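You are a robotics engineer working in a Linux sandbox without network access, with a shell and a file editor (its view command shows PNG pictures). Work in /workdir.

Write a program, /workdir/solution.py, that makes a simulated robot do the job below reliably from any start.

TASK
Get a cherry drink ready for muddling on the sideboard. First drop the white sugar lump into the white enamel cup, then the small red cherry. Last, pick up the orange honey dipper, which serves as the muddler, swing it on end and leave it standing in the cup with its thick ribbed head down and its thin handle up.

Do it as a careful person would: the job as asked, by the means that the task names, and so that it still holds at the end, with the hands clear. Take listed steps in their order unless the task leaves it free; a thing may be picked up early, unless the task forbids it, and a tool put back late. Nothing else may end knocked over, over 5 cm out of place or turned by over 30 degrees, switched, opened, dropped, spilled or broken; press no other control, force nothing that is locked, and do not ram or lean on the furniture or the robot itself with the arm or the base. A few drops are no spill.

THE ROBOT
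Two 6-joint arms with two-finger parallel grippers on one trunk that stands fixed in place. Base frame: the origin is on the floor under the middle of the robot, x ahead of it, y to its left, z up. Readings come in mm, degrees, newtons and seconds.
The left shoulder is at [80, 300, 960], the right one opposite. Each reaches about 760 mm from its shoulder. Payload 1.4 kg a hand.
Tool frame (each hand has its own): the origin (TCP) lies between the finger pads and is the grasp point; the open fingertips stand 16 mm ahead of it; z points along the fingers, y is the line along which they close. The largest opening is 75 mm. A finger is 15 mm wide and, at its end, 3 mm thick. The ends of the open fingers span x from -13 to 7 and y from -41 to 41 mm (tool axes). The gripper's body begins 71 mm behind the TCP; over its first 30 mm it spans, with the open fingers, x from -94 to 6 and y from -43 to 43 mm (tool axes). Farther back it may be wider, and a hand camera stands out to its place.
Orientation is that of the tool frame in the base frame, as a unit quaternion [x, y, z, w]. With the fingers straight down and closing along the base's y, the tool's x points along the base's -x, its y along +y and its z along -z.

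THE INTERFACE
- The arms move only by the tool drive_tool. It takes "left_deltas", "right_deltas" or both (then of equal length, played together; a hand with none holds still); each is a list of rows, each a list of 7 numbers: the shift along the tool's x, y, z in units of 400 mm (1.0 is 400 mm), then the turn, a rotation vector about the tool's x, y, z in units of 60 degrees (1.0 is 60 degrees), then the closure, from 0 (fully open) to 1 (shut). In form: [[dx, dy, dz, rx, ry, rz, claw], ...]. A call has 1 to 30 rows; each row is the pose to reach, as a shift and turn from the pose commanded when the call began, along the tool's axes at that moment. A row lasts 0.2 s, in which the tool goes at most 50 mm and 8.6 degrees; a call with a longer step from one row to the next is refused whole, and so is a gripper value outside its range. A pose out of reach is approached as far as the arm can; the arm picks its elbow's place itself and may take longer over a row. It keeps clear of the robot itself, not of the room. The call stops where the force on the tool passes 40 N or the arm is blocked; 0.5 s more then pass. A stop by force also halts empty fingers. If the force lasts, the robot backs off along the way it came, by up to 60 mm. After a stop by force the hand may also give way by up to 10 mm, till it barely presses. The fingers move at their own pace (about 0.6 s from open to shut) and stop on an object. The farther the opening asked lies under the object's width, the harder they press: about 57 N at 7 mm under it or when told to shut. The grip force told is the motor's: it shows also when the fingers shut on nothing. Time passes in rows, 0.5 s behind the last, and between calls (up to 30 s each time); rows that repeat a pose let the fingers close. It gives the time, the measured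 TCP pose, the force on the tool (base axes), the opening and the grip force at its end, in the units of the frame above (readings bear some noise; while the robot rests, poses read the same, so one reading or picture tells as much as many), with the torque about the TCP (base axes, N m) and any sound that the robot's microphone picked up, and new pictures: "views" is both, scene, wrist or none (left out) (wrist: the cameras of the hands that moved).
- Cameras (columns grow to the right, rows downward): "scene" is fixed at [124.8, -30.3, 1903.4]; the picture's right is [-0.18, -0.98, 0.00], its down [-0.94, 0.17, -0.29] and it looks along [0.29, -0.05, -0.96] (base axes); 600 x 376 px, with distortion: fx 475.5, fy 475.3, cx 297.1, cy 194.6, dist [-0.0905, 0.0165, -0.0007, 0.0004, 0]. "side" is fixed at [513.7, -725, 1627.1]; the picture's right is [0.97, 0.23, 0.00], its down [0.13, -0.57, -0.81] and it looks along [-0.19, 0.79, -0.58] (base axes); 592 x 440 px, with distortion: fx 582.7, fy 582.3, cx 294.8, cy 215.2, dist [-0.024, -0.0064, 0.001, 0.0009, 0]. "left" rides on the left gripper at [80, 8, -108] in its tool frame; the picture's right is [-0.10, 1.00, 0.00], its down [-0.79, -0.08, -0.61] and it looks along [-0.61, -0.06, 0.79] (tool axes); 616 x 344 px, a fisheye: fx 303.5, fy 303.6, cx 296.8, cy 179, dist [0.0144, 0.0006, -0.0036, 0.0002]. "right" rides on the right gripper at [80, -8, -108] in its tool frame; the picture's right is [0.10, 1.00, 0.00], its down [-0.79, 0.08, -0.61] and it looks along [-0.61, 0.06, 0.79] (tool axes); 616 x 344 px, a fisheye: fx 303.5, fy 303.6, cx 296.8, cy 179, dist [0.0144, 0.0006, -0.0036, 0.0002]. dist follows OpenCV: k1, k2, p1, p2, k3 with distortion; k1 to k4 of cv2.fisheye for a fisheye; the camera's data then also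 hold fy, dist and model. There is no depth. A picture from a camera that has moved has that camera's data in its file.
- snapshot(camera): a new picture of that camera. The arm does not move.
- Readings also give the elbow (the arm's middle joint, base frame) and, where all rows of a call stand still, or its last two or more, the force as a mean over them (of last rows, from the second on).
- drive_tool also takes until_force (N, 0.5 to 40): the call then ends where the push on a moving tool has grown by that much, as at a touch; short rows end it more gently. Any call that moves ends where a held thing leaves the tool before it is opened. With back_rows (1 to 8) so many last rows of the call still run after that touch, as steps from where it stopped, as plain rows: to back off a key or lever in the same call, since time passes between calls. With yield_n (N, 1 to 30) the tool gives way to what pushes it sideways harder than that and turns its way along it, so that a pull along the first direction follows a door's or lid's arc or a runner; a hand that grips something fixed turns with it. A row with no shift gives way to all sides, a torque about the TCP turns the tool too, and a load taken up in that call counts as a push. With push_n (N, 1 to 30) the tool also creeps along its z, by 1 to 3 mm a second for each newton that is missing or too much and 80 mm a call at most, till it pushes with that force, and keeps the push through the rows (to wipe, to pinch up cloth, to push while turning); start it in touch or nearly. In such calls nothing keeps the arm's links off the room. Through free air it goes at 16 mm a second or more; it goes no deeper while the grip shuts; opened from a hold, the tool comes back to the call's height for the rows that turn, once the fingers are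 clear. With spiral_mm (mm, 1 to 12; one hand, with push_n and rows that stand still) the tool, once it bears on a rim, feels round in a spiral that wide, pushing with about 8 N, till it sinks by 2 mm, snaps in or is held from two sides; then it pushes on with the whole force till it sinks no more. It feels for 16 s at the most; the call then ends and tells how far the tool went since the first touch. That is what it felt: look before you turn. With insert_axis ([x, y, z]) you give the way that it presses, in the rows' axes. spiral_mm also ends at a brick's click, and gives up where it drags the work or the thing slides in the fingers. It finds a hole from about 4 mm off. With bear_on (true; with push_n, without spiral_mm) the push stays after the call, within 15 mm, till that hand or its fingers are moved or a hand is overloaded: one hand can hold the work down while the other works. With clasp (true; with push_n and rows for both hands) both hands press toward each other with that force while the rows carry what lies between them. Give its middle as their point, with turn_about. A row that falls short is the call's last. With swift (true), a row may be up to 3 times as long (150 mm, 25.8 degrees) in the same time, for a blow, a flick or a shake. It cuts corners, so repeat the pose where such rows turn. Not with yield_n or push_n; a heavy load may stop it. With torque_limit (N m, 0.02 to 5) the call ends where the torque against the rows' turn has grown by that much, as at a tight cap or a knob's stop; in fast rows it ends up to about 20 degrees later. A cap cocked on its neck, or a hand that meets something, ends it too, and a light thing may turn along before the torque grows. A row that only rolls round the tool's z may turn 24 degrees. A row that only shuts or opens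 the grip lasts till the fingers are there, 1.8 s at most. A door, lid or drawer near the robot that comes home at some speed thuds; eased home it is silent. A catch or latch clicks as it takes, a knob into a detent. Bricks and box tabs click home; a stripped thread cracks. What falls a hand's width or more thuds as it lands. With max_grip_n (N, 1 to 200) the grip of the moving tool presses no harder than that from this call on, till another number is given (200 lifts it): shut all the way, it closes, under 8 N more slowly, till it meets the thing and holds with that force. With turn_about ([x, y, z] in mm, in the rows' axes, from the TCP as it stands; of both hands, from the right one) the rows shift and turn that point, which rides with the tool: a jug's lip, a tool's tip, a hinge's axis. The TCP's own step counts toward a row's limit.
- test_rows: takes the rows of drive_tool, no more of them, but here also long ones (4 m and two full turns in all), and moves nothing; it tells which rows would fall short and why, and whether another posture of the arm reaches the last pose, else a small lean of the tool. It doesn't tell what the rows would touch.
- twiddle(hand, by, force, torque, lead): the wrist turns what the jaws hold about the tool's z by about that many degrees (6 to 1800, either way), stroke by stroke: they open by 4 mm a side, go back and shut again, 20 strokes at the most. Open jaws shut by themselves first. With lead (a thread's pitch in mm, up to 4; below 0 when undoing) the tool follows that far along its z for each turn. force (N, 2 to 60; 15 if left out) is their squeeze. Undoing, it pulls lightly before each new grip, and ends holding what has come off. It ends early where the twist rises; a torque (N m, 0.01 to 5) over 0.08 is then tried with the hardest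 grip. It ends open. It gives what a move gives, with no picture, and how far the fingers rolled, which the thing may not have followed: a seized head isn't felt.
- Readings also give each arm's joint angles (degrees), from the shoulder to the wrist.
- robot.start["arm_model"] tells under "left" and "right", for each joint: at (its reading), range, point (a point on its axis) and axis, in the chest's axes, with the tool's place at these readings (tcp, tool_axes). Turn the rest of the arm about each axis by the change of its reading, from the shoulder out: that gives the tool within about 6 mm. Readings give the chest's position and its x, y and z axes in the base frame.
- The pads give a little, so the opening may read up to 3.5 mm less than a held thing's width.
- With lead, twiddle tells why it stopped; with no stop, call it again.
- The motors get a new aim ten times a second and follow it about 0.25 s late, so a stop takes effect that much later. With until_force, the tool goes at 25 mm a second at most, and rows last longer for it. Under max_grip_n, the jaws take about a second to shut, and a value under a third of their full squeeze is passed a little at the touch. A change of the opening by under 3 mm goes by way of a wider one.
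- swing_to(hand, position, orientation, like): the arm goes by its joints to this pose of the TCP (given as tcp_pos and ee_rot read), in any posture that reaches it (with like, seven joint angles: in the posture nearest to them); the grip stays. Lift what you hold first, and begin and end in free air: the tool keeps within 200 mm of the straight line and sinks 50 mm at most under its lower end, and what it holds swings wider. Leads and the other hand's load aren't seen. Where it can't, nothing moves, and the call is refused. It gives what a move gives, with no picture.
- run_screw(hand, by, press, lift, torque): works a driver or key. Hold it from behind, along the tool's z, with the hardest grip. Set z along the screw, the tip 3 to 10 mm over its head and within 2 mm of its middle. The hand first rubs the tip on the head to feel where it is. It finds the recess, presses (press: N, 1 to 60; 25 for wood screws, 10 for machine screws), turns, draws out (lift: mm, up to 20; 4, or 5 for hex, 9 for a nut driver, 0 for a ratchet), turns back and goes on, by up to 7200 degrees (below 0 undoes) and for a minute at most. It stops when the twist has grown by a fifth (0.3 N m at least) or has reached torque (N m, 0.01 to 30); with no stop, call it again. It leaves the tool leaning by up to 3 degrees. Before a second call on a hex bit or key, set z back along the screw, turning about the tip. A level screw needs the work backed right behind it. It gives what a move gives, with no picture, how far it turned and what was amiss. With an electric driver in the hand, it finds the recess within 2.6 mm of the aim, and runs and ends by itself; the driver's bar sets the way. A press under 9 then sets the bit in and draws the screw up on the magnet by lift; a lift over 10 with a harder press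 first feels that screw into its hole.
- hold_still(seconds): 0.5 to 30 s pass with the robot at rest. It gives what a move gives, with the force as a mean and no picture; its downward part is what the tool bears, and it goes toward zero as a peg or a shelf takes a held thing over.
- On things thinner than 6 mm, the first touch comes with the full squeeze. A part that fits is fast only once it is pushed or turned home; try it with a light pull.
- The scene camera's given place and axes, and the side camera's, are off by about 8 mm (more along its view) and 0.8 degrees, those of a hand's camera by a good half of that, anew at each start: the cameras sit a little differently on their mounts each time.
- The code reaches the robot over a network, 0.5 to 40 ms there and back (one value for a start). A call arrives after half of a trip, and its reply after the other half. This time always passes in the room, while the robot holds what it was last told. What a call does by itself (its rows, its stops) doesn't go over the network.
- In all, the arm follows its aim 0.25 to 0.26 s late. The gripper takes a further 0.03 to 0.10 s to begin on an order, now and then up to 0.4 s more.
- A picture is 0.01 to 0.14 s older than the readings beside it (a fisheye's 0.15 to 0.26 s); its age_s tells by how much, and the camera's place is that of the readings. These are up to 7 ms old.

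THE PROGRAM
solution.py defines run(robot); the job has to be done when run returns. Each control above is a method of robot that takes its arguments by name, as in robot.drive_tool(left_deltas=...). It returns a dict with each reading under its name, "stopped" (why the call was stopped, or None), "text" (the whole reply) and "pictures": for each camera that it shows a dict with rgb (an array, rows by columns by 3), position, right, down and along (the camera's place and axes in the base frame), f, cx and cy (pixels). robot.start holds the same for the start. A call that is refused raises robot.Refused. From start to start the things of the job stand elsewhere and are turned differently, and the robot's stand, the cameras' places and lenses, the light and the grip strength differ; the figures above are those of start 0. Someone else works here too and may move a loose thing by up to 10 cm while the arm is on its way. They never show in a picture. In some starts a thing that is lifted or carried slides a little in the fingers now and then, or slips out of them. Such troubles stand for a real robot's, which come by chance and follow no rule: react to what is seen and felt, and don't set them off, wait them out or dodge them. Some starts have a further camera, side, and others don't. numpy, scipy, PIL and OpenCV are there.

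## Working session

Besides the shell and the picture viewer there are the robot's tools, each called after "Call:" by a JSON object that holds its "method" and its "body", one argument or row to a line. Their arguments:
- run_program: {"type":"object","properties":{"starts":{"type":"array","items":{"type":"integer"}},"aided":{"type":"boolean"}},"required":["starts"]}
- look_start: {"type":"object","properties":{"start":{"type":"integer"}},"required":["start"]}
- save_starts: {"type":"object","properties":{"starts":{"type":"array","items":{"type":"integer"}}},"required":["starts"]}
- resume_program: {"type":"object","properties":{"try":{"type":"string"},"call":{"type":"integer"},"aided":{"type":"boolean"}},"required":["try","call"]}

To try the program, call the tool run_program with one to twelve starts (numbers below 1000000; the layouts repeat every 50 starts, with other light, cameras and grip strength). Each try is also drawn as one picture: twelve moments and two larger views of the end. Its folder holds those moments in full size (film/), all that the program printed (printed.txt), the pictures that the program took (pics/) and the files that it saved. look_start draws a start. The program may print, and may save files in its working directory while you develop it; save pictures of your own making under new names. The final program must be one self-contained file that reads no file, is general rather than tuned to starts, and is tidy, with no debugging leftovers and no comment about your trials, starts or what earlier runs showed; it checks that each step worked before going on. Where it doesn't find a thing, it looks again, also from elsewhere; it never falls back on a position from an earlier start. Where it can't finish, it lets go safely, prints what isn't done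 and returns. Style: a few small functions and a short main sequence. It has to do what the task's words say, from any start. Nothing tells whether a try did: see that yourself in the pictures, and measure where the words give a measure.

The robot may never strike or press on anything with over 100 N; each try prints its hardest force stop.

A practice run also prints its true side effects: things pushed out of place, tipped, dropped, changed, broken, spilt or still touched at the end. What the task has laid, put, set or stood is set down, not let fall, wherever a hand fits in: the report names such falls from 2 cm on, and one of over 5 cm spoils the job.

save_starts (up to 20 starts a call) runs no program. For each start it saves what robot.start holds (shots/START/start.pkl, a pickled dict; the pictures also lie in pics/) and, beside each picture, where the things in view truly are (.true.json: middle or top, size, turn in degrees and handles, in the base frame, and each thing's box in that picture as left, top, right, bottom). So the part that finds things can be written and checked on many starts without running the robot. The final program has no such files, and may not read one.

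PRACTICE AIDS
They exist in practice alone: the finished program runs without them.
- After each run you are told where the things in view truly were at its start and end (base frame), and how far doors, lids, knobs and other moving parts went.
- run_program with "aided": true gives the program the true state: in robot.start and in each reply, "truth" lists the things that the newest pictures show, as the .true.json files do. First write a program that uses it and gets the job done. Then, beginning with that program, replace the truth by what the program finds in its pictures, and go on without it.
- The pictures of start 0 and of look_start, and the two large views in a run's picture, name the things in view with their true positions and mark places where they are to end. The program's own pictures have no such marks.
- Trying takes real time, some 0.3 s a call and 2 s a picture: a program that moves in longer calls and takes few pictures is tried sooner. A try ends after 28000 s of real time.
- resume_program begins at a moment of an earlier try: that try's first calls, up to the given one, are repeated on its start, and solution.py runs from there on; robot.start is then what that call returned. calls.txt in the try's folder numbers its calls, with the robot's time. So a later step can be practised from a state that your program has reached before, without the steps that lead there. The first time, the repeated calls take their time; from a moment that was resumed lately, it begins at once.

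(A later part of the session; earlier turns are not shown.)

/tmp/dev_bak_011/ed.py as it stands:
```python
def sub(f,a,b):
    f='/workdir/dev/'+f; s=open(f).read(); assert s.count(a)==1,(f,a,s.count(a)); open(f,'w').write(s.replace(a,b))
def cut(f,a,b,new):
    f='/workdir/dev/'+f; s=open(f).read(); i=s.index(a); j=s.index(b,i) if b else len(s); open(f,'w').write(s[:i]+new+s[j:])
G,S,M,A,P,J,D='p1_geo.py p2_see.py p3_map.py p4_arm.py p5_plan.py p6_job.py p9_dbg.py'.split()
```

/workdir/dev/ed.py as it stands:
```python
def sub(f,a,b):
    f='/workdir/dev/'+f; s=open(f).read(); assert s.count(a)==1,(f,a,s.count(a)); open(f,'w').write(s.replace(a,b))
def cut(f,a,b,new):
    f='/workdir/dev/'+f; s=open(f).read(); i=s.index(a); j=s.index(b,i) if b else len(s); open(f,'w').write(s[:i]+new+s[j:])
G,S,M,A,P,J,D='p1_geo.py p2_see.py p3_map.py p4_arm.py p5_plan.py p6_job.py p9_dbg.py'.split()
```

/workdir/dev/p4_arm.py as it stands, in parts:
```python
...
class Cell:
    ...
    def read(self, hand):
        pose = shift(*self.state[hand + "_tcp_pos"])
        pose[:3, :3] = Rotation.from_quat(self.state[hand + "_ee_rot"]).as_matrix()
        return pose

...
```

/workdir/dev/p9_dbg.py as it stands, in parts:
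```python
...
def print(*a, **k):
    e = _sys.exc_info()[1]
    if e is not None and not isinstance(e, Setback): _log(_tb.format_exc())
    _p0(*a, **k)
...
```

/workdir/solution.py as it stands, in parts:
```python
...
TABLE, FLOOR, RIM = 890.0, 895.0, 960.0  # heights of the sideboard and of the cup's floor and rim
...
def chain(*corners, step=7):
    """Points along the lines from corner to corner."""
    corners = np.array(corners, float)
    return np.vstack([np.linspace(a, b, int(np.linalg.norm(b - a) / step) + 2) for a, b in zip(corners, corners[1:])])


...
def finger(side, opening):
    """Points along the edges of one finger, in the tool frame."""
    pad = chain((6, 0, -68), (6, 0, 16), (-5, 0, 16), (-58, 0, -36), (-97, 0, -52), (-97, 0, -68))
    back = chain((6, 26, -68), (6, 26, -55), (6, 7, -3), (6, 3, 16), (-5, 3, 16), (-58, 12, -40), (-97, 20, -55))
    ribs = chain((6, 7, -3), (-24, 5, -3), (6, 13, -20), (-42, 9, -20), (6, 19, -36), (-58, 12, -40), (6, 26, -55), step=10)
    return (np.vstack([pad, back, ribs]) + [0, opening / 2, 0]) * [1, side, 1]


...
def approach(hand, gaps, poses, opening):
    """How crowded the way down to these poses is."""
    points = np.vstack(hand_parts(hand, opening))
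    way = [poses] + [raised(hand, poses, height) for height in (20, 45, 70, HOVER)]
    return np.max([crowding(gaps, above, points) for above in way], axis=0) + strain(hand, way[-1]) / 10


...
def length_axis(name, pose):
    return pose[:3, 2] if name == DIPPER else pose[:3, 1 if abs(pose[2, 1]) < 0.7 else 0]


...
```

```bash
cd /workdir && sed -n 940,1391p solution.py
```

```text
        yaw, tilt, bank = grid(yaws, np.arange(40, 93, 4), [0])
        poses, costs, beyond = shift(z=site.along), ((tilt - 75) / 45) ** 2, 6
    else:
        skews, around_axis = abs(wrapped(yaws, 180)), name == DIPPER and site.skews[0] == 0
        banks = np.arange(-40, 41, 5) if around_axis else np.arange(-16, 17, 8)
        yaw, tilt, bank = grid(yaws[skews == np.clip(skews, *site.skews)], np.r_[-32:52:4, 52:59:2], banks)
        poses, costs = shift(site.along), ((tilt - 15) / 45) ** 2 + (bank / (25 if around_axis else 8)) ** 2 + site.cost
        costs += ((wrapped(yaw, 90) / 20) ** 2 + 0.3 * (abs(wrapped(yaw, 180)) > 45)) * (name != CHERRY)
        beyond = np.maximum(tilt - 30, 0) / 4 * (name != DIPPER)  # slanted pads only cover what lies behind their tips
    poses = poses @ turn("z", yaw) @ shift(beyond) @ attitude(0, tilt, bank) @ shift(*-PAD_TIP)
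    points = np.vstack(hand_parts(hand, site.opening))
    heights, sink = apply(poses, points)[..., 2] + pose[2, 3] - TABLE - 1, np.maximum(-poses[:, 2, :3] @ PAD_AXIS, 0.01)
    deepest, safe = [(heights - doubt * np.linalg.norm(points - PAD_TIP, axis=1)).min(1) / sink for doubt in (0, 0.035)]
    depth = np.minimum(np.maximum(safe, np.minimum(deepest, site.depth - 1)), site.depth + 6)
    costs += (np.maximum(site.depth - safe, 0) / 3) ** 2
    fits = depth > site.depth - 5
    return (poses @ shift(*np.outer(PAD_AXIS, depth)))[fits], costs[fits]


def over_rim(poses):
    return shift(z=RIM + 30 - poses[..., 2, 3]) @ poses


def best_drop(cell, hand, name, opening):
    """The cost and the pose for letting go as deep in the cup as the fingers fit, the cherry beside the sugar."""
    cup = cell.map.pose(CUP)[:3, 3]
    yaws = heading(cup - arm_base(hand)) + np.arange(-30, 31, 15)
    yaw, tilt, far, z = grid(yaws, np.arange(10, 76, 5), (-7, 0, 6, 12), np.arange(916, 966, 6))
    poses = shift(*cup[:2], z) @ turn("z", yaw) @ shift(far) @ attitude(0, tilt) @ shift(*4 * PAD_AXIS - PAD_TIP)
    points = np.vstack(hand_parts(hand, opening))
    costs = (z - 916) / 8 + abs(far - (12 if name == SUGAR else -7)) / 5
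    costs += strain(hand, poses) + strain(hand, over_rim(poses)) / 2
    cost, best = cheapest(costs, lambda batch: crowding(partial(cup_gap, cell), poses[batch], points, 14))
    return cost, poses[best]


def best_stands(cell, hand, held):
    """For poses of the dipper in a hand, the costs and the hand's poses for standing it in the cup."""
    stand = shift(*cell.map.pose(CUP)[:2, 3], FLOOR + HEAD)
    poses = stand @ turn("z", np.arange(0, 360, 8)) @ np.linalg.inv(held)[:, None]
    costs = (strain(hand, poses) + strain(hand, shift(z=RIM + 12 - FLOOR) @ poses)) / 2
    costs, poses = costs.min(1), poses[np.arange(len(held)), costs.argmin(1)]
    return costs + crowding(partial(cup_gap, cell), poses, np.vstack(hand_parts(hand, 16))), poses


def ways_to_cup(cell, hand, name, site, pose):
    """The grips in a resting thing's level frame, their costs, and the cost of going on to the cup with each."""
    poses, costs = grips(hand, name, site, pose)
    if name in (SUGAR, CHERRY):
        onward = best_drop(cell, hand, name, 32)[0] / 3
    elif site == HANDLE_END:
        held = np.linalg.inv(footing(name, pose) @ poses) @ pose
        stands = [best_stands(cell, hand, turn("y", slip) @ held)[0] for slip in (0, -7, 7)]
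        onward = np.minimum(np.max(stands, axis=0), stands[0] + 6)
    else:
        onward = np.inf
    return poses, costs, np.broadcast_to(onward, costs.shape)


def best_grip(cell, name):
    """The best grip: one that goes on to the cup, or else one to set the thing down in a handier place."""
    pose, options = cell.map.pose(name), []
    detour = DETOUR * (1 + sum(not tried.direct for tried in cell.tried if tried.site in SITES[name]))
    for site in SITES[name][:1 if on_end(name, pose) else None]:
        head = [apply(pose, SHAPES[DIPPER][0])] if site == HANDLE_END else []
        gaps = obstacles(cell, name, *head)
        for hand in HANDS:
            poses, costs, onward = ways_to_cup(cell, hand, name, site, pose)
            poses = drawn_in(hand, footing(name, pose) @ poses)
            costs += strain(hand, poses) + np.minimum(onward, detour)
            for tried in cell.tried:
                costs += 3 * (tried.hand == hand) * (abs(poses - tried.pose) < [0.3, 0.3, 0.3, 15]).all((1, 2))
            cost, best = cheapest(costs, lambda batch: approach(hand, gaps, poses[batch], site.opening))
            options.append(Grip(cost, hand, site, poses[best], pose, onward[best] < detour))
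    return min(options, key=lambda option: option.cost)


def choose_grip(cell, name):
    grip = best_grip(cell, name)
    if np.isinf(grip.cost):
        raise Setback(f"no hand can get at the {name}")
    return grip


def best_cup_place(cell, name):
    """The place for the cup, close to its own, that best clears the way to a thing, if any does."""
    trial, options = copy(cell), []
    trial.map = deepcopy(cell.map)
    for place in apply(cell.cup_home, rings((36, 0))[::2]):
        trial.map.put(CUP, shift(*place), 1)
        if place[0] > cell.front + 50 and (cup_gap(trial, surroundings(cell, CUP), hollow=False) > 6).all():
            options.append((best_grip(trial, name).cost, place))
    cost, place = min(options, key=lambda option: option[0], default=(np.inf, None))
    return place if np.isfinite(cost) else None


def handy_places(cell, rest):
    """The cost and the hand's pose for setting the load down in this posture, so that a hand can take it on."""
    hand, name, held, grip = cell.load
    site, gaps = SITES[name][0], obstacles(cell, name)
    x, y, yaw = grid(cell.front + np.arange(60, 211, 25), np.arange(-210, 211, 30), np.arange(0, 360, 15))
    places = shift(x, y, rest[2, 3]) @ turn("z", yaw)
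    poses = places @ np.linalg.inv(footing(name, rest)) @ rest @ np.linalg.inv(held)
    fall = max(TABLE - apply(poses[0], np.vstack(hand_parts(hand, grip.site.opening)))[:, 2].min(), 0)
    poses = shift(z=fall) @ poses  # a load that has slid in the fingers may not come all the way down
    onward, takers = 12 + x / 50, poses.copy()
    reachable = np.flatnonzero(np.isfinite(strain(hand, poses)))
    for taker in HANDS:
        takes, costs, to_cup = ways_to_cup(cell, taker, name, site, rest)
        few = np.argsort(costs + to_cup)[:100]
        takes = places[reachable, None] @ takes[few]
        totals = (costs + to_cup)[few] + strain(taker, takes)
        better = totals.min(1) < onward[reachable]
        onward[reachable[better]], takers[reachable[better]] = totals.min(1)[better], takes[better, totals.argmin(1)[better]]

    def room(batch):
        roomy = crowding(gaps, places[batch], SURFACES[CUP][::9] * [2, 1, 0] + [20, 0, 0])
        return roomy + approach(hand, gaps, poses[batch], grip.site.opening) + approach(hand, gaps, takers[batch], site.opening)

    near_edge = np.maximum(cell.front + 135 - x, 0) / 40
    cost, best = cheapest(onward + strain(hand, poses) + near_edge, room)
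    return cost + (fall / 8) ** 2, poses[best]


def best_place(cell):
    """The cost and the hand's pose for setting its load down: as it lay or, where that is handier, on end."""
    rests = [cell.load.grip.thing] + [shift(z=TABLE + HEAD)] * (cell.load.grip.site == HANDLE_END)
    return min((handy_places(cell, rest) for rest in rests), key=lambda option: option[0])


# ---------------------------------------------------------------- the job

def park(cell, hand, watched=None):
    """Take a hand out of the way, to watch a pose or the cup; with a load it stays low over the sideboard."""
    sight = (cell.map.pose(CUP) if watched is None else watched)[:3, 3] - home(hand)
    dip = np.degrees(np.arctan2(-sight[2] - 130, np.linalg.norm(sight[:2]) + 35))
    pose = shift(*home(hand)) @ attitude(np.clip(heading(sight), -55, 55), 68 - dip) @ WRIST_TO_TCP
    if cell.holds(hand):
        pose = viewpoint(hand, np.array([cell.front + 150, 220 * SIDE[hand], TABLE]), -25 * SIDE[hand])
    if separation(cell.pose(hand), pose) > 16:
        cell.opening[hand] = 75 * (not cell.holds(hand))
        cell.travel(hand, pose)


def viewpoint(hand, point, swing=0, tilt=25, aside=0):
    """A pose from which a hand's camera sees a point on the sideboard."""
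    bearing = heading(point - arm_base(hand)) + swing
    pose = shift(*point[:2], 1005) @ turn("z", bearing) @ shift(-25 - tilt, aside) @ attitude(0, tilt)
    return within_reach(hand, pose)


def calibrate(cell, hand):
    """Find how a hand's camera sits, from its fingertips against the wall."""
    offsets, cell.opening[hand] = [], 75
    for yaw, z in ((15, 1050), (30, 1070), (0, 1080), (40, 1100), (20, 1120)):
        cell.travel(hand, shift(430, 230 * SIDE[hand], z) @ attitude(-yaw * SIDE[hand], 58))
        tips = (FINGERTIP + [0, cell.width(hand) / 2, 0]) * [[1, 1, 1], [1, -1, 1]]
        offset = fingertip_offset(cell.view(hand)[0], apply(cell.pose(hand), tips))
        if offset is not None:
            offsets.append(offset @ cell.pose(hand)[:3, :3])
            if any(np.linalg.norm(offsets[-1] - other) < 1.5 for other in offsets[:-1]):
                break
    cell.camera_offset[hand] = offsets[-1] if offsets else np.zeros(3)


def bring_in(cell, hand):
    """Let the other hand watch, and let the map learn this arm's errors from a few viewpoints."""
    park(cell, OTHER[hand])
    if hand not in cell.learnt:
        middle = np.mean([cell.map.pose(name)[:3, 3] for name in cell.map.resting] or [(550, 0, TABLE)], axis=0)
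        for swing, tilt in ((0, 30), (-35, 10), (35, 20)):
            cell.travel(hand, viewpoint(hand, middle, swing * SIDE[hand], tilt) @ shift(z=-20))
            cell.look(hand)
            cell.edges.append(front_edge(cell.views[hand]))
        cell.front = np.clip(np.median(cell.edges), WORK_AREA[0, 0], cell.map.pose(CUP)[0, 3] - 20)
        cell.learnt.add(hand)
        for name in SHAPES:
            if cell.map.pose(name)[0, 3] < cell.front - 25:
                cell.forget(name)


def look_at(cell, point):
    hand = HANDS[int(point[1] < 0)]
    bring_in(cell, hand)
    cell.travel(hand, viewpoint(hand, point, tilt=10))
    return cell.look(hand)


def is_found(cell, name, confirmed):
    """Whether a thing has been found. What only one picture has shown is checked from close by."""
    place = cell.map.pose(name)[:3, 3]
    if name not in confirmed | cell.missing and name not in look_at(cell, place):
        cell.forget(name)
    return name not in cell.missing


def search(cell, name, everywhere=True):
    """Make sure that a thing is on the map, looking for it from more and more places."""
    if name not in cell.missing:
        return True
    for hand in HANDS:
        park(cell, hand)
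    if is_found(cell, name, cell.look("scene", *HANDS)):
        return True
    places = [(cell.front + x, y * side, TABLE) for side in (1, -1) for x, y in ((130, 200), (330, 220), (330, 20), (130, 20))]
    return everywhere and any(is_found(cell, name, look_at(cell, place)) for place in np.array(places))


def followed(cell, name, grip):
    """A grip, shifted along with the thing since it was planned."""
    pose = cell.map.pose(name)
    slip = (pose - grip.thing)[:3] @ [0, 0, grip.site.along, 1]
    if name in cell.missing or np.linalg.norm(slip) > 15 or abs(length_axis(name, pose) @ length_axis(name, grip.thing)) < 0.96:
        raise Setback(f"the {name} is not where it was")
    goal = shift(*slip) @ grip.pose
    if np.isinf(approach(grip.hand, obstacles(cell, name), goal, grip.site.opening)):
        raise Setback(f"the way to the {name} is no longer clear")
    return grip._replace(pose=goal, thing=pose)


def take_hold(cell, name):
    """Come down on a thing while keeping it in sight, and close the fingers."""
    bring_in(cell, choose_grip(cell, name).hand)
    plan = choose_grip(cell, name)
    hand, site = plan.hand, plan.site
    bring_in(cell, hand)
    cell.tried.append(plan)
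    cell.opening[hand] = site.opening
    cell.travel(hand, raised(hand, plan.pose, HOVER))
    confirmed = cell.look("scene", hand)
    for height in (48, 20, 8):
        cell.reach(hand, raised(hand, followed(cell, name, plan).pose, height), 3 + height / 12)
        confirmed |= cell.look(hand)
        if name not in confirmed:
            cell.missing.add(name)
    grip = followed(cell, name, plan)
    cell.reach(hand, grip.pose, 2)
    cell.set_opening(hand, 0, max_grip_n=site.force)
    return grip


def pick_up(cell, name):
    grip = take_hold(cell, name)
    if not cell.grips(grip.hand, grip.site):
        raise Setback(f"the fingers missed the {name}")
    cell.load = Load(grip.hand, name, np.linalg.inv(grip.pose) @ grip.thing, grip)
    del cell.map.resting[name]
    cell.in_cup.pop(name, None)
    cell.rise(grip.hand)


def make_way(cell, name):
    """Take a closer look at a thing that no hand can get at and, if that helps, slide the cup a little aside."""
    look_at(cell, cell.map.pose(name)[:3, 3])
    if cell.missing & {name, CUP} or np.isfinite(best_grip(cell, name).cost):
        return None
    if cell.cup_home is None:
        cell.cup_home = cell.map.pose(CUP)
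    place = best_cup_place(cell, name)
    if place is None:
        return False
    grip = take_hold(cell, CUP)
    cell.reach(grip.hand, shift(*place - grip.thing[:3, 3]) @ cell.pose(grip.hand), 4, 5)
    cell.relax(grip.hand)
    cell.set_opening(grip.hand, grip.site.opening)
    cell.map.put(CUP, shift(*place), 8)
    cell.rise(grip.hand)
    return None


def unload(cell, on_purpose):
    """Note that the load has left the fingers; near the cup, it may have gone in."""
    hand, name, held, _ = cell.load
    if np.linalg.norm((cell.pose(hand) @ held - cell.map.pose(CUP))[:2, 3]) < (30 if on_purpose else 120):
        cell.in_cup[name] = on_purpose
    cell.load = None
    cell.forget(name)


def let_go(cell, opening):
    hand = cell.load.hand
    unload(cell, True)
    cell.set_opening(hand, opening)


def carry_to_place(cell):
    """Take the load over a handier place or, failing that, its old one. Gives the hand's pose and the load's there."""
    hand, name, _, grip = cell.load
    for _ in range(3):
        held, (cost, goal) = cell.load.pose, best_place(cell)
        if np.isinf(cost):
            break
        park(cell, OTHER[hand], shift(z=30) @ goal)
        cell.travel(hand, raised(hand, goal, HOVER))
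        cell.look("scene", *HANDS)
        clear = np.isfinite(approach(hand, obstacles(cell, name), goal, grip.site.opening))
        if clear and separation(held, cell.load.pose) < 25:
            return goal, goal @ held
    cell.travel(hand, raised(hand, grip.pose, HOVER))
    return grip.pose, grip.thing


def set_down(cell):
    hand, name, _, grip = cell.load
    goal, rest = carry_to_place(cell)
    for height in (45, 22):
        cell.reach(hand, within_reach(hand, shift(z=height) @ goal), 6)
    cell.lower(hand, shift(z=-3) @ goal)
    let_go(cell, grip.site.opening)
    cell.map.put(name, rest, 10)
    cell.rise(hand)


def sight_cup(cell, tilt):
    hand, cup = cell.load.hand, cell.map.pose(CUP)[:3, 3]
    bring_in(cell, hand)
    cell.travel(hand, viewpoint(hand, cup, tilt=tilt, aside=-65 * np.sign(cup[1])))
    check_cup(cell, cup, "scene")
    return cell.map.pose(CUP)[:3, 3]


def check_cup(cell, place, *cameras):
    confirmed = cell.look(*cameras, cell.load.hand, OTHER[cell.load.hand])
    if CUP not in confirmed or np.linalg.norm(cell.map.pose(CUP)[:3, 3] - place) > 15:
        cell.missing.add(CUP)
        raise Setback("the cup is not where it was")


def drop_in(cell):
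    hand, cup = cell.load.hand, sight_cup(cell, 25)
    opening = cell.width(hand) + 10
    cost, goal = best_drop(cell, hand, cell.load.name, opening)
    if np.isinf(cost):
        return set_down(cell)
    cell.travel(hand, over_rim(goal))
    cell.reach(hand, over_rim(goal), 6)
    check_cup(cell, cup)
    goal = shift(*cell.map.pose(CUP)[:3, 3] - cup) @ goal
    cell.reach(hand, over_rim(goal), 4)
    cell.reach(hand, goal, 4, 10)
    let_go(cell, opening)
    cell.reach(hand, over_rim(goal), 12, 10)


def stand_in(cell):
    hand, cup = cell.load.hand, sight_cup(cell, 35)
    for attempt in range(5):
        (cost,), (goal,) = best_stands(cell, hand, cell.load.pose[None])
        if np.isinf(cost):
            return set_down(cell)
        gate = shift(z=RIM + 16 - FLOOR) @ goal
        if attempt and separation(cell.pose(hand), gate) < 12:
            break
        cell.travel(hand, gate)
        cell.reach(hand, gate, 5)
        check_cup(cell, cup)
    else:
        raise Setback("the honey dipper does not stay put in the fingers")
    cell.reach(hand, gate, 4)
    beside = shift(*-14 * cell.cherry_side) @ goal
    cell.reach(hand, shift(z=44) @ goal, 7, 10)
    cell.reach(hand, shift(z=36) @ beside, 5, 6)
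    cell.lower(hand, beside)
    let_go(cell, 50)
    cell.follow(hand, line(cell.pose(hand), within_reach(hand, shift(z=35) @ cell.pose(hand) @ shift(z=-45)), 10))


def is_in_cup(cell, name):
    """Check that what went down at the cup lies nowhere else, and that the dipper's handle shows above it."""
    if name not in cell.in_cup or search(cell, name, everywhere=not cell.in_cup[name]):
        return False
    if CUP in cell.missing:
        raise Setback("the cup is not where it was")
    if name == DIPPER:
        for hand in HANDS:
            park(cell, hand)
        above = [apply(cell.map.pose(CUP), ABOVE_CUP)]
        if any((orange_within(cell.view(hand)[0], above) > 0).sum() < 10 for hand in HANDS):
            return False
    cell.missing.discard(name)
    return True


def recover(cell):
    """See what is still held, and lift the hands clear."""
    if cell.load:
        cell.call("hold_still", seconds=1.5)
        if not cell.grips(cell.load.hand, cell.load.grip.site):
            unload(cell, False)
    for hand in HANDS:
        if cell.opening[hand] == 0 and not cell.holds(hand):
            cell.set_opening(hand, cell.width(hand) + 15)
        cell.rise(hand)


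def persist(step, cell, *arguments):
    """Repeat a step, each time from a safe state, until it tells whether it has succeeded."""
    for _ in range(20):
        try:
            recover(cell)
            outcome = step(cell, *arguments)
            if outcome is not None:
                return outcome
        except (Setback, ValueError) as setback:
            print(f"Trying again: {setback}.")
    return False


def get_ready(cell):
    for hand in HANDS:
        calibrate(cell, hand)
    return True


def put_in_cup(cell, name):
    """Take a thing one stage nearer to the cup. Gives True once it is in, False if it cannot be done."""
    if not search(cell, CUP):
        return False
    if is_in_cup(cell, name):
        return True
    if not cell.load:
        if not search(cell, name):
            return False
        if np.isinf(best_grip(cell, name).cost):
            return make_way(cell, name)
        pick_up(cell, name)
    if not cell.load.grip.direct:
        set_down(cell)
    elif name == DIPPER:
        stand_in(cell)
    else:
        drop_in(cell)
    return None


def stand_back(cell):
    """Set down whatever is still held, and take the hands away."""
    if cell.load:
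        set_down(cell)
    for hand in HANDS:
        park(cell, hand)
    return True


def run(robot):
    cell = Cell(robot)
    persist(get_ready, cell)
    for name in (SUGAR, CHERRY, DIPPER):
        if not persist(put_in_cup, cell, name):
            print(f"Not done: the {name} is not in the cup.")
            break
    persist(stand_back, cell)
```

```bash
cd /workdir && awk 'length>122 {print FILENAME": "FNR": "length}' dev/p[1-6]*.py; python3 - <<'E'
import ast,re,collections
src=open('/workdir/solution.py').read()
t=ast.parse(src)
names=[]
for n in ast.walk(t):
    if isinstance(n,(ast.FunctionDef,ast.ClassDef)): names.append(n.name)
for n in t.body:
    if isinstance(n,ast.Assign):
        for x in ast.walk(n.targets[0]):
            if isinstance(x,ast.Name): names.append(x.id)
    if isinstance(n,(ast.Import,ast.ImportFrom)):
        for a in n.names: names.append(a.asname or a.name)
for n in set(names):
    if len(re.findall(r'\b'+re.escape(n)+r'\b',src))<2: print('unused',n)
# unused locals / args
for f in ast.walk(t):
    if isinstance(f,ast.FunctionDef):
        st={x.id for x in ast.walk(f) if isinstance(x,ast.Name) and isinstance(x.ctx,ast.Store)}|{a.arg for a in f.args.args}
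        ld={x.id for x in ast.walk(f) if isinstance(x,ast.Name) and isinstance(x.ctx,ast.Load)}
        u=st-ld-{'_','self'}
        if u: print(f.name,u)
print(re.findall(r'\n{4,}',src).__len__(),'triple blanks')
print('open(' in src, 'truth' in src, 'pickle' in src)
E
cat dev/build.sh; tail -c 200 dev/p4_arm.py | cat -A | tail -5; head -3 dev/p5_plan.py
```

```text
dev/p1_geo.py: 178: 124
dev/p5_plan.py: 271: 125
dev/p5_plan.py: 275: 128
dev/p6_job.py: 77: 127
dev/p6_job.py: 85: 128
unused run
1 triple blanks
False False False
#!/bin/sh
cd /workdir/dev
if [ "$1" = dbg ]; then cat p[1-6]_*.py p9_dbg.py > ../solution.py; else cat p[1-6]_*.py > ../solution.py; fi
python3 -c "exec(open('/workdir/solution.py').read())" && wc -l ../solution.py
                self.missing.add(name)$
        if is_bare(view, name, expected):$
            self.missing.add(name)$
        return False$
$


# ---------------------------------------------------------------- planning
```

```bash
cd /workdir && cp solution.py dev/solution_before_tidy.py && python3 - <<'E'
import sys
sys.path.insert(0,'/workdir/dev')
from ed import *
sub(G,'''    ribs = chain((6, 7, -3), (-24, 5, -3), (6, 13, -20), (-42, 9, -20), (6, 19, -36), (-58, 12, -40), (6, 26, -55), step=10)
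''','''    ribs = chain((6, 7, -3), (-24, 5, -3), (6, 13, -20), (-42, 9, -20), (6, 19, -36), (-58, 12, -40), (6, 26, -55),
                 step=10)
''')
sub(P,'''        onward[reachable[better]], takers[reachable[better]] = totals.min(1)[better], takes[better, totals.argmin(1)[better]]
''','''        onward[reachable[better]] = totals.min(1)[better]
        takers[reachable[better]] = takes[better, totals.argmin(1)[better]]
''')
sub(P,'''        return roomy + approach(hand, gaps, poses[batch], grip.site.opening) + approach(hand, gaps, takers[batch], site.opening)
''','''        roomy += approach(hand, gaps, poses[batch], grip.site.opening)
        return roomy + approach(hand, gaps, takers[batch], site.opening)
''')
sub(J,'''    places = [(cell.front + x, y * side, TABLE) for side in (1, -1) for x, y in ((130, 200), (330, 220), (330, 20), (130, 20))]
''','''    spots = ((130, 200), (330, 220), (330, 20), (130, 20))
    places = [(cell.front + x, y * side, TABLE) for side in (1, -1) for x, y in spots]
''')
sub(J,'''    if name in cell.missing or np.linalg.norm(slip) > 15 or abs(length_axis(name, pose) @ length_axis(name, grip.thing)) < 0.96:
''','''    turned = abs(length_axis(name, pose) @ length_axis(name, grip.thing)) < 0.96
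    if name in cell.missing or np.linalg.norm(slip) > 15 or turned:
''')
s=open(A if A.startswith('/') else '/workdir/dev/'+A).read()
open(A if A.startswith('/') else '/workdir/dev/'+A,'w').write(s.rstrip('\n')+'\n')
E
sh dev/build.sh && diff dev/solution_before_tidy.py solution.py; grep -n -B3 -- '^# -----' solution.py | head -40; timeout 500 python3 dev/mock.py 0 9 2>&1 | tail -8; grep -c 'pickle' solution.py
```

```text
1395 ../solution.py
178c178,179
<     ribs = chain((6, 7, -3), (-24, 5, -3), (6, 13, -20), (-42, 9, -20), (6, 19, -36), (-58, 12, -40), (6, 26, -55), step=10)
---
>     ribs = chain((6, 7, -3), (-24, 5, -3), (6, 13, -20), (-42, 9, -20), (6, 19, -36), (-58, 12, -40), (6, 26, -55),
>                  step=10)
784d784
< 
1053c1053,1054
<         onward[reachable[better]], takers[reachable[better]] = totals.min(1)[better], takes[better, totals.argmin(1)[better]]
---
>         onward[reachable[better]] = totals.min(1)[better]
>         takers[reachable[better]] = takes[better, totals.argmin(1)[better]]
1057c1058,1059
<         return roomy + approach(hand, gaps, poses[batch], grip.site.opening) + approach(hand, gaps, takers[batch], site.opening)
---
>         roomy += approach(hand, gaps, poses[batch], grip.site.opening)
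>         return roomy + approach(hand, gaps, takers[batch], site.opening)
1144c1146,1147
<     places = [(cell.front + x, y * side, TABLE) for side in (1, -1) for x, y in ((130, 200), (330, 220), (330, 20), (130, 20))]
---
>     spots = ((130, 200), (330, 220), (330, 20), (130, 20))
>     places = [(cell.front + x, y * side, TABLE) for side in (1, -1) for x, y in spots]
1152c1155,1156
<     if name in cell.missing or np.linalg.norm(slip) > 15 or abs(length_axis(name, pose) @ length_axis(name, grip.thing)) < 0.96:
---
>     turned = abs(length_axis(name, pose) @ length_axis(name, grip.thing)) < 0.96
>     if name in cell.missing or np.linalg.norm(slip) > 15 or turned:
24-WORK_AREA = np.array([[290.0, -450.0], [900.0, 450.0]])
25-
26-
27:# ---------------------------------------------------------------- poses and kinematics
--
122-    return np.degrees(np.stack([np.radians(base), shoulder, elbow, pitch - shoulder - elbow, yaw, roll], -1))
123-
124-
125:# ---------------------------------------------------------------- shapes
--
201-        ends.append(ends[-1] @ turn("y", bend) @ shift(z=length))
202-    return [apply(np.array(pair), box(*[[-42, 42]] * 3)).reshape(-1, 3) for pair in zip(ends, ends[1:])]
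203-
204:# ---------------------------------------------------------------- pictures
--
500-    return fit.x if abs(fit.fun).max() < 3 and np.linalg.norm(fit.x) < 25 else None
501-
502-
503:# ---------------------------------------------------------------- what is where
--
568-        return False
569-
570-
571:# ---------------------------------------------------------------- the robot
--
782-        return False
783-
784-
785:# ---------------------------------------------------------------- planning
--
1069-    return min((handy_places(cell, rest) for rest in rests), key=lambda option: option[0])
1070-
1071-
1072:# ---------------------------------------------------------------- the job
0 OK  11s sug in r13 z945; che in r7 z966; hon in r14 z895 t1 | 
0
```

```bash
cd /workdir && head -2 dev/p2_see.py | cat -A | cut -c1-40 && sed -i '1i\\' dev/p2_see.py && sh dev/build.sh && sed -n 200,207p solution.py && md5sum solution.py && cp solution.py dev/final_candidate1.py
```

```text
$
# --------------------------------------
1396 ../solution.py
    for bend, length in zip(bends, (UPPER_ARM, FOREARM, WRIST)):
        ends.append(ends[-1] @ turn("y", bend) @ shift(z=length))
    return [apply(np.array(pair), box(*[[-42, 42]] * 3)).reshape(-1, 3) for pair in zip(ends, ends[1:])]


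# ---------------------------------------------------------------- pictures

Sighting = namedtuple("Sighting", "pose support")
514352f9d141268ceecaf63b598afdb5  solution.py
```

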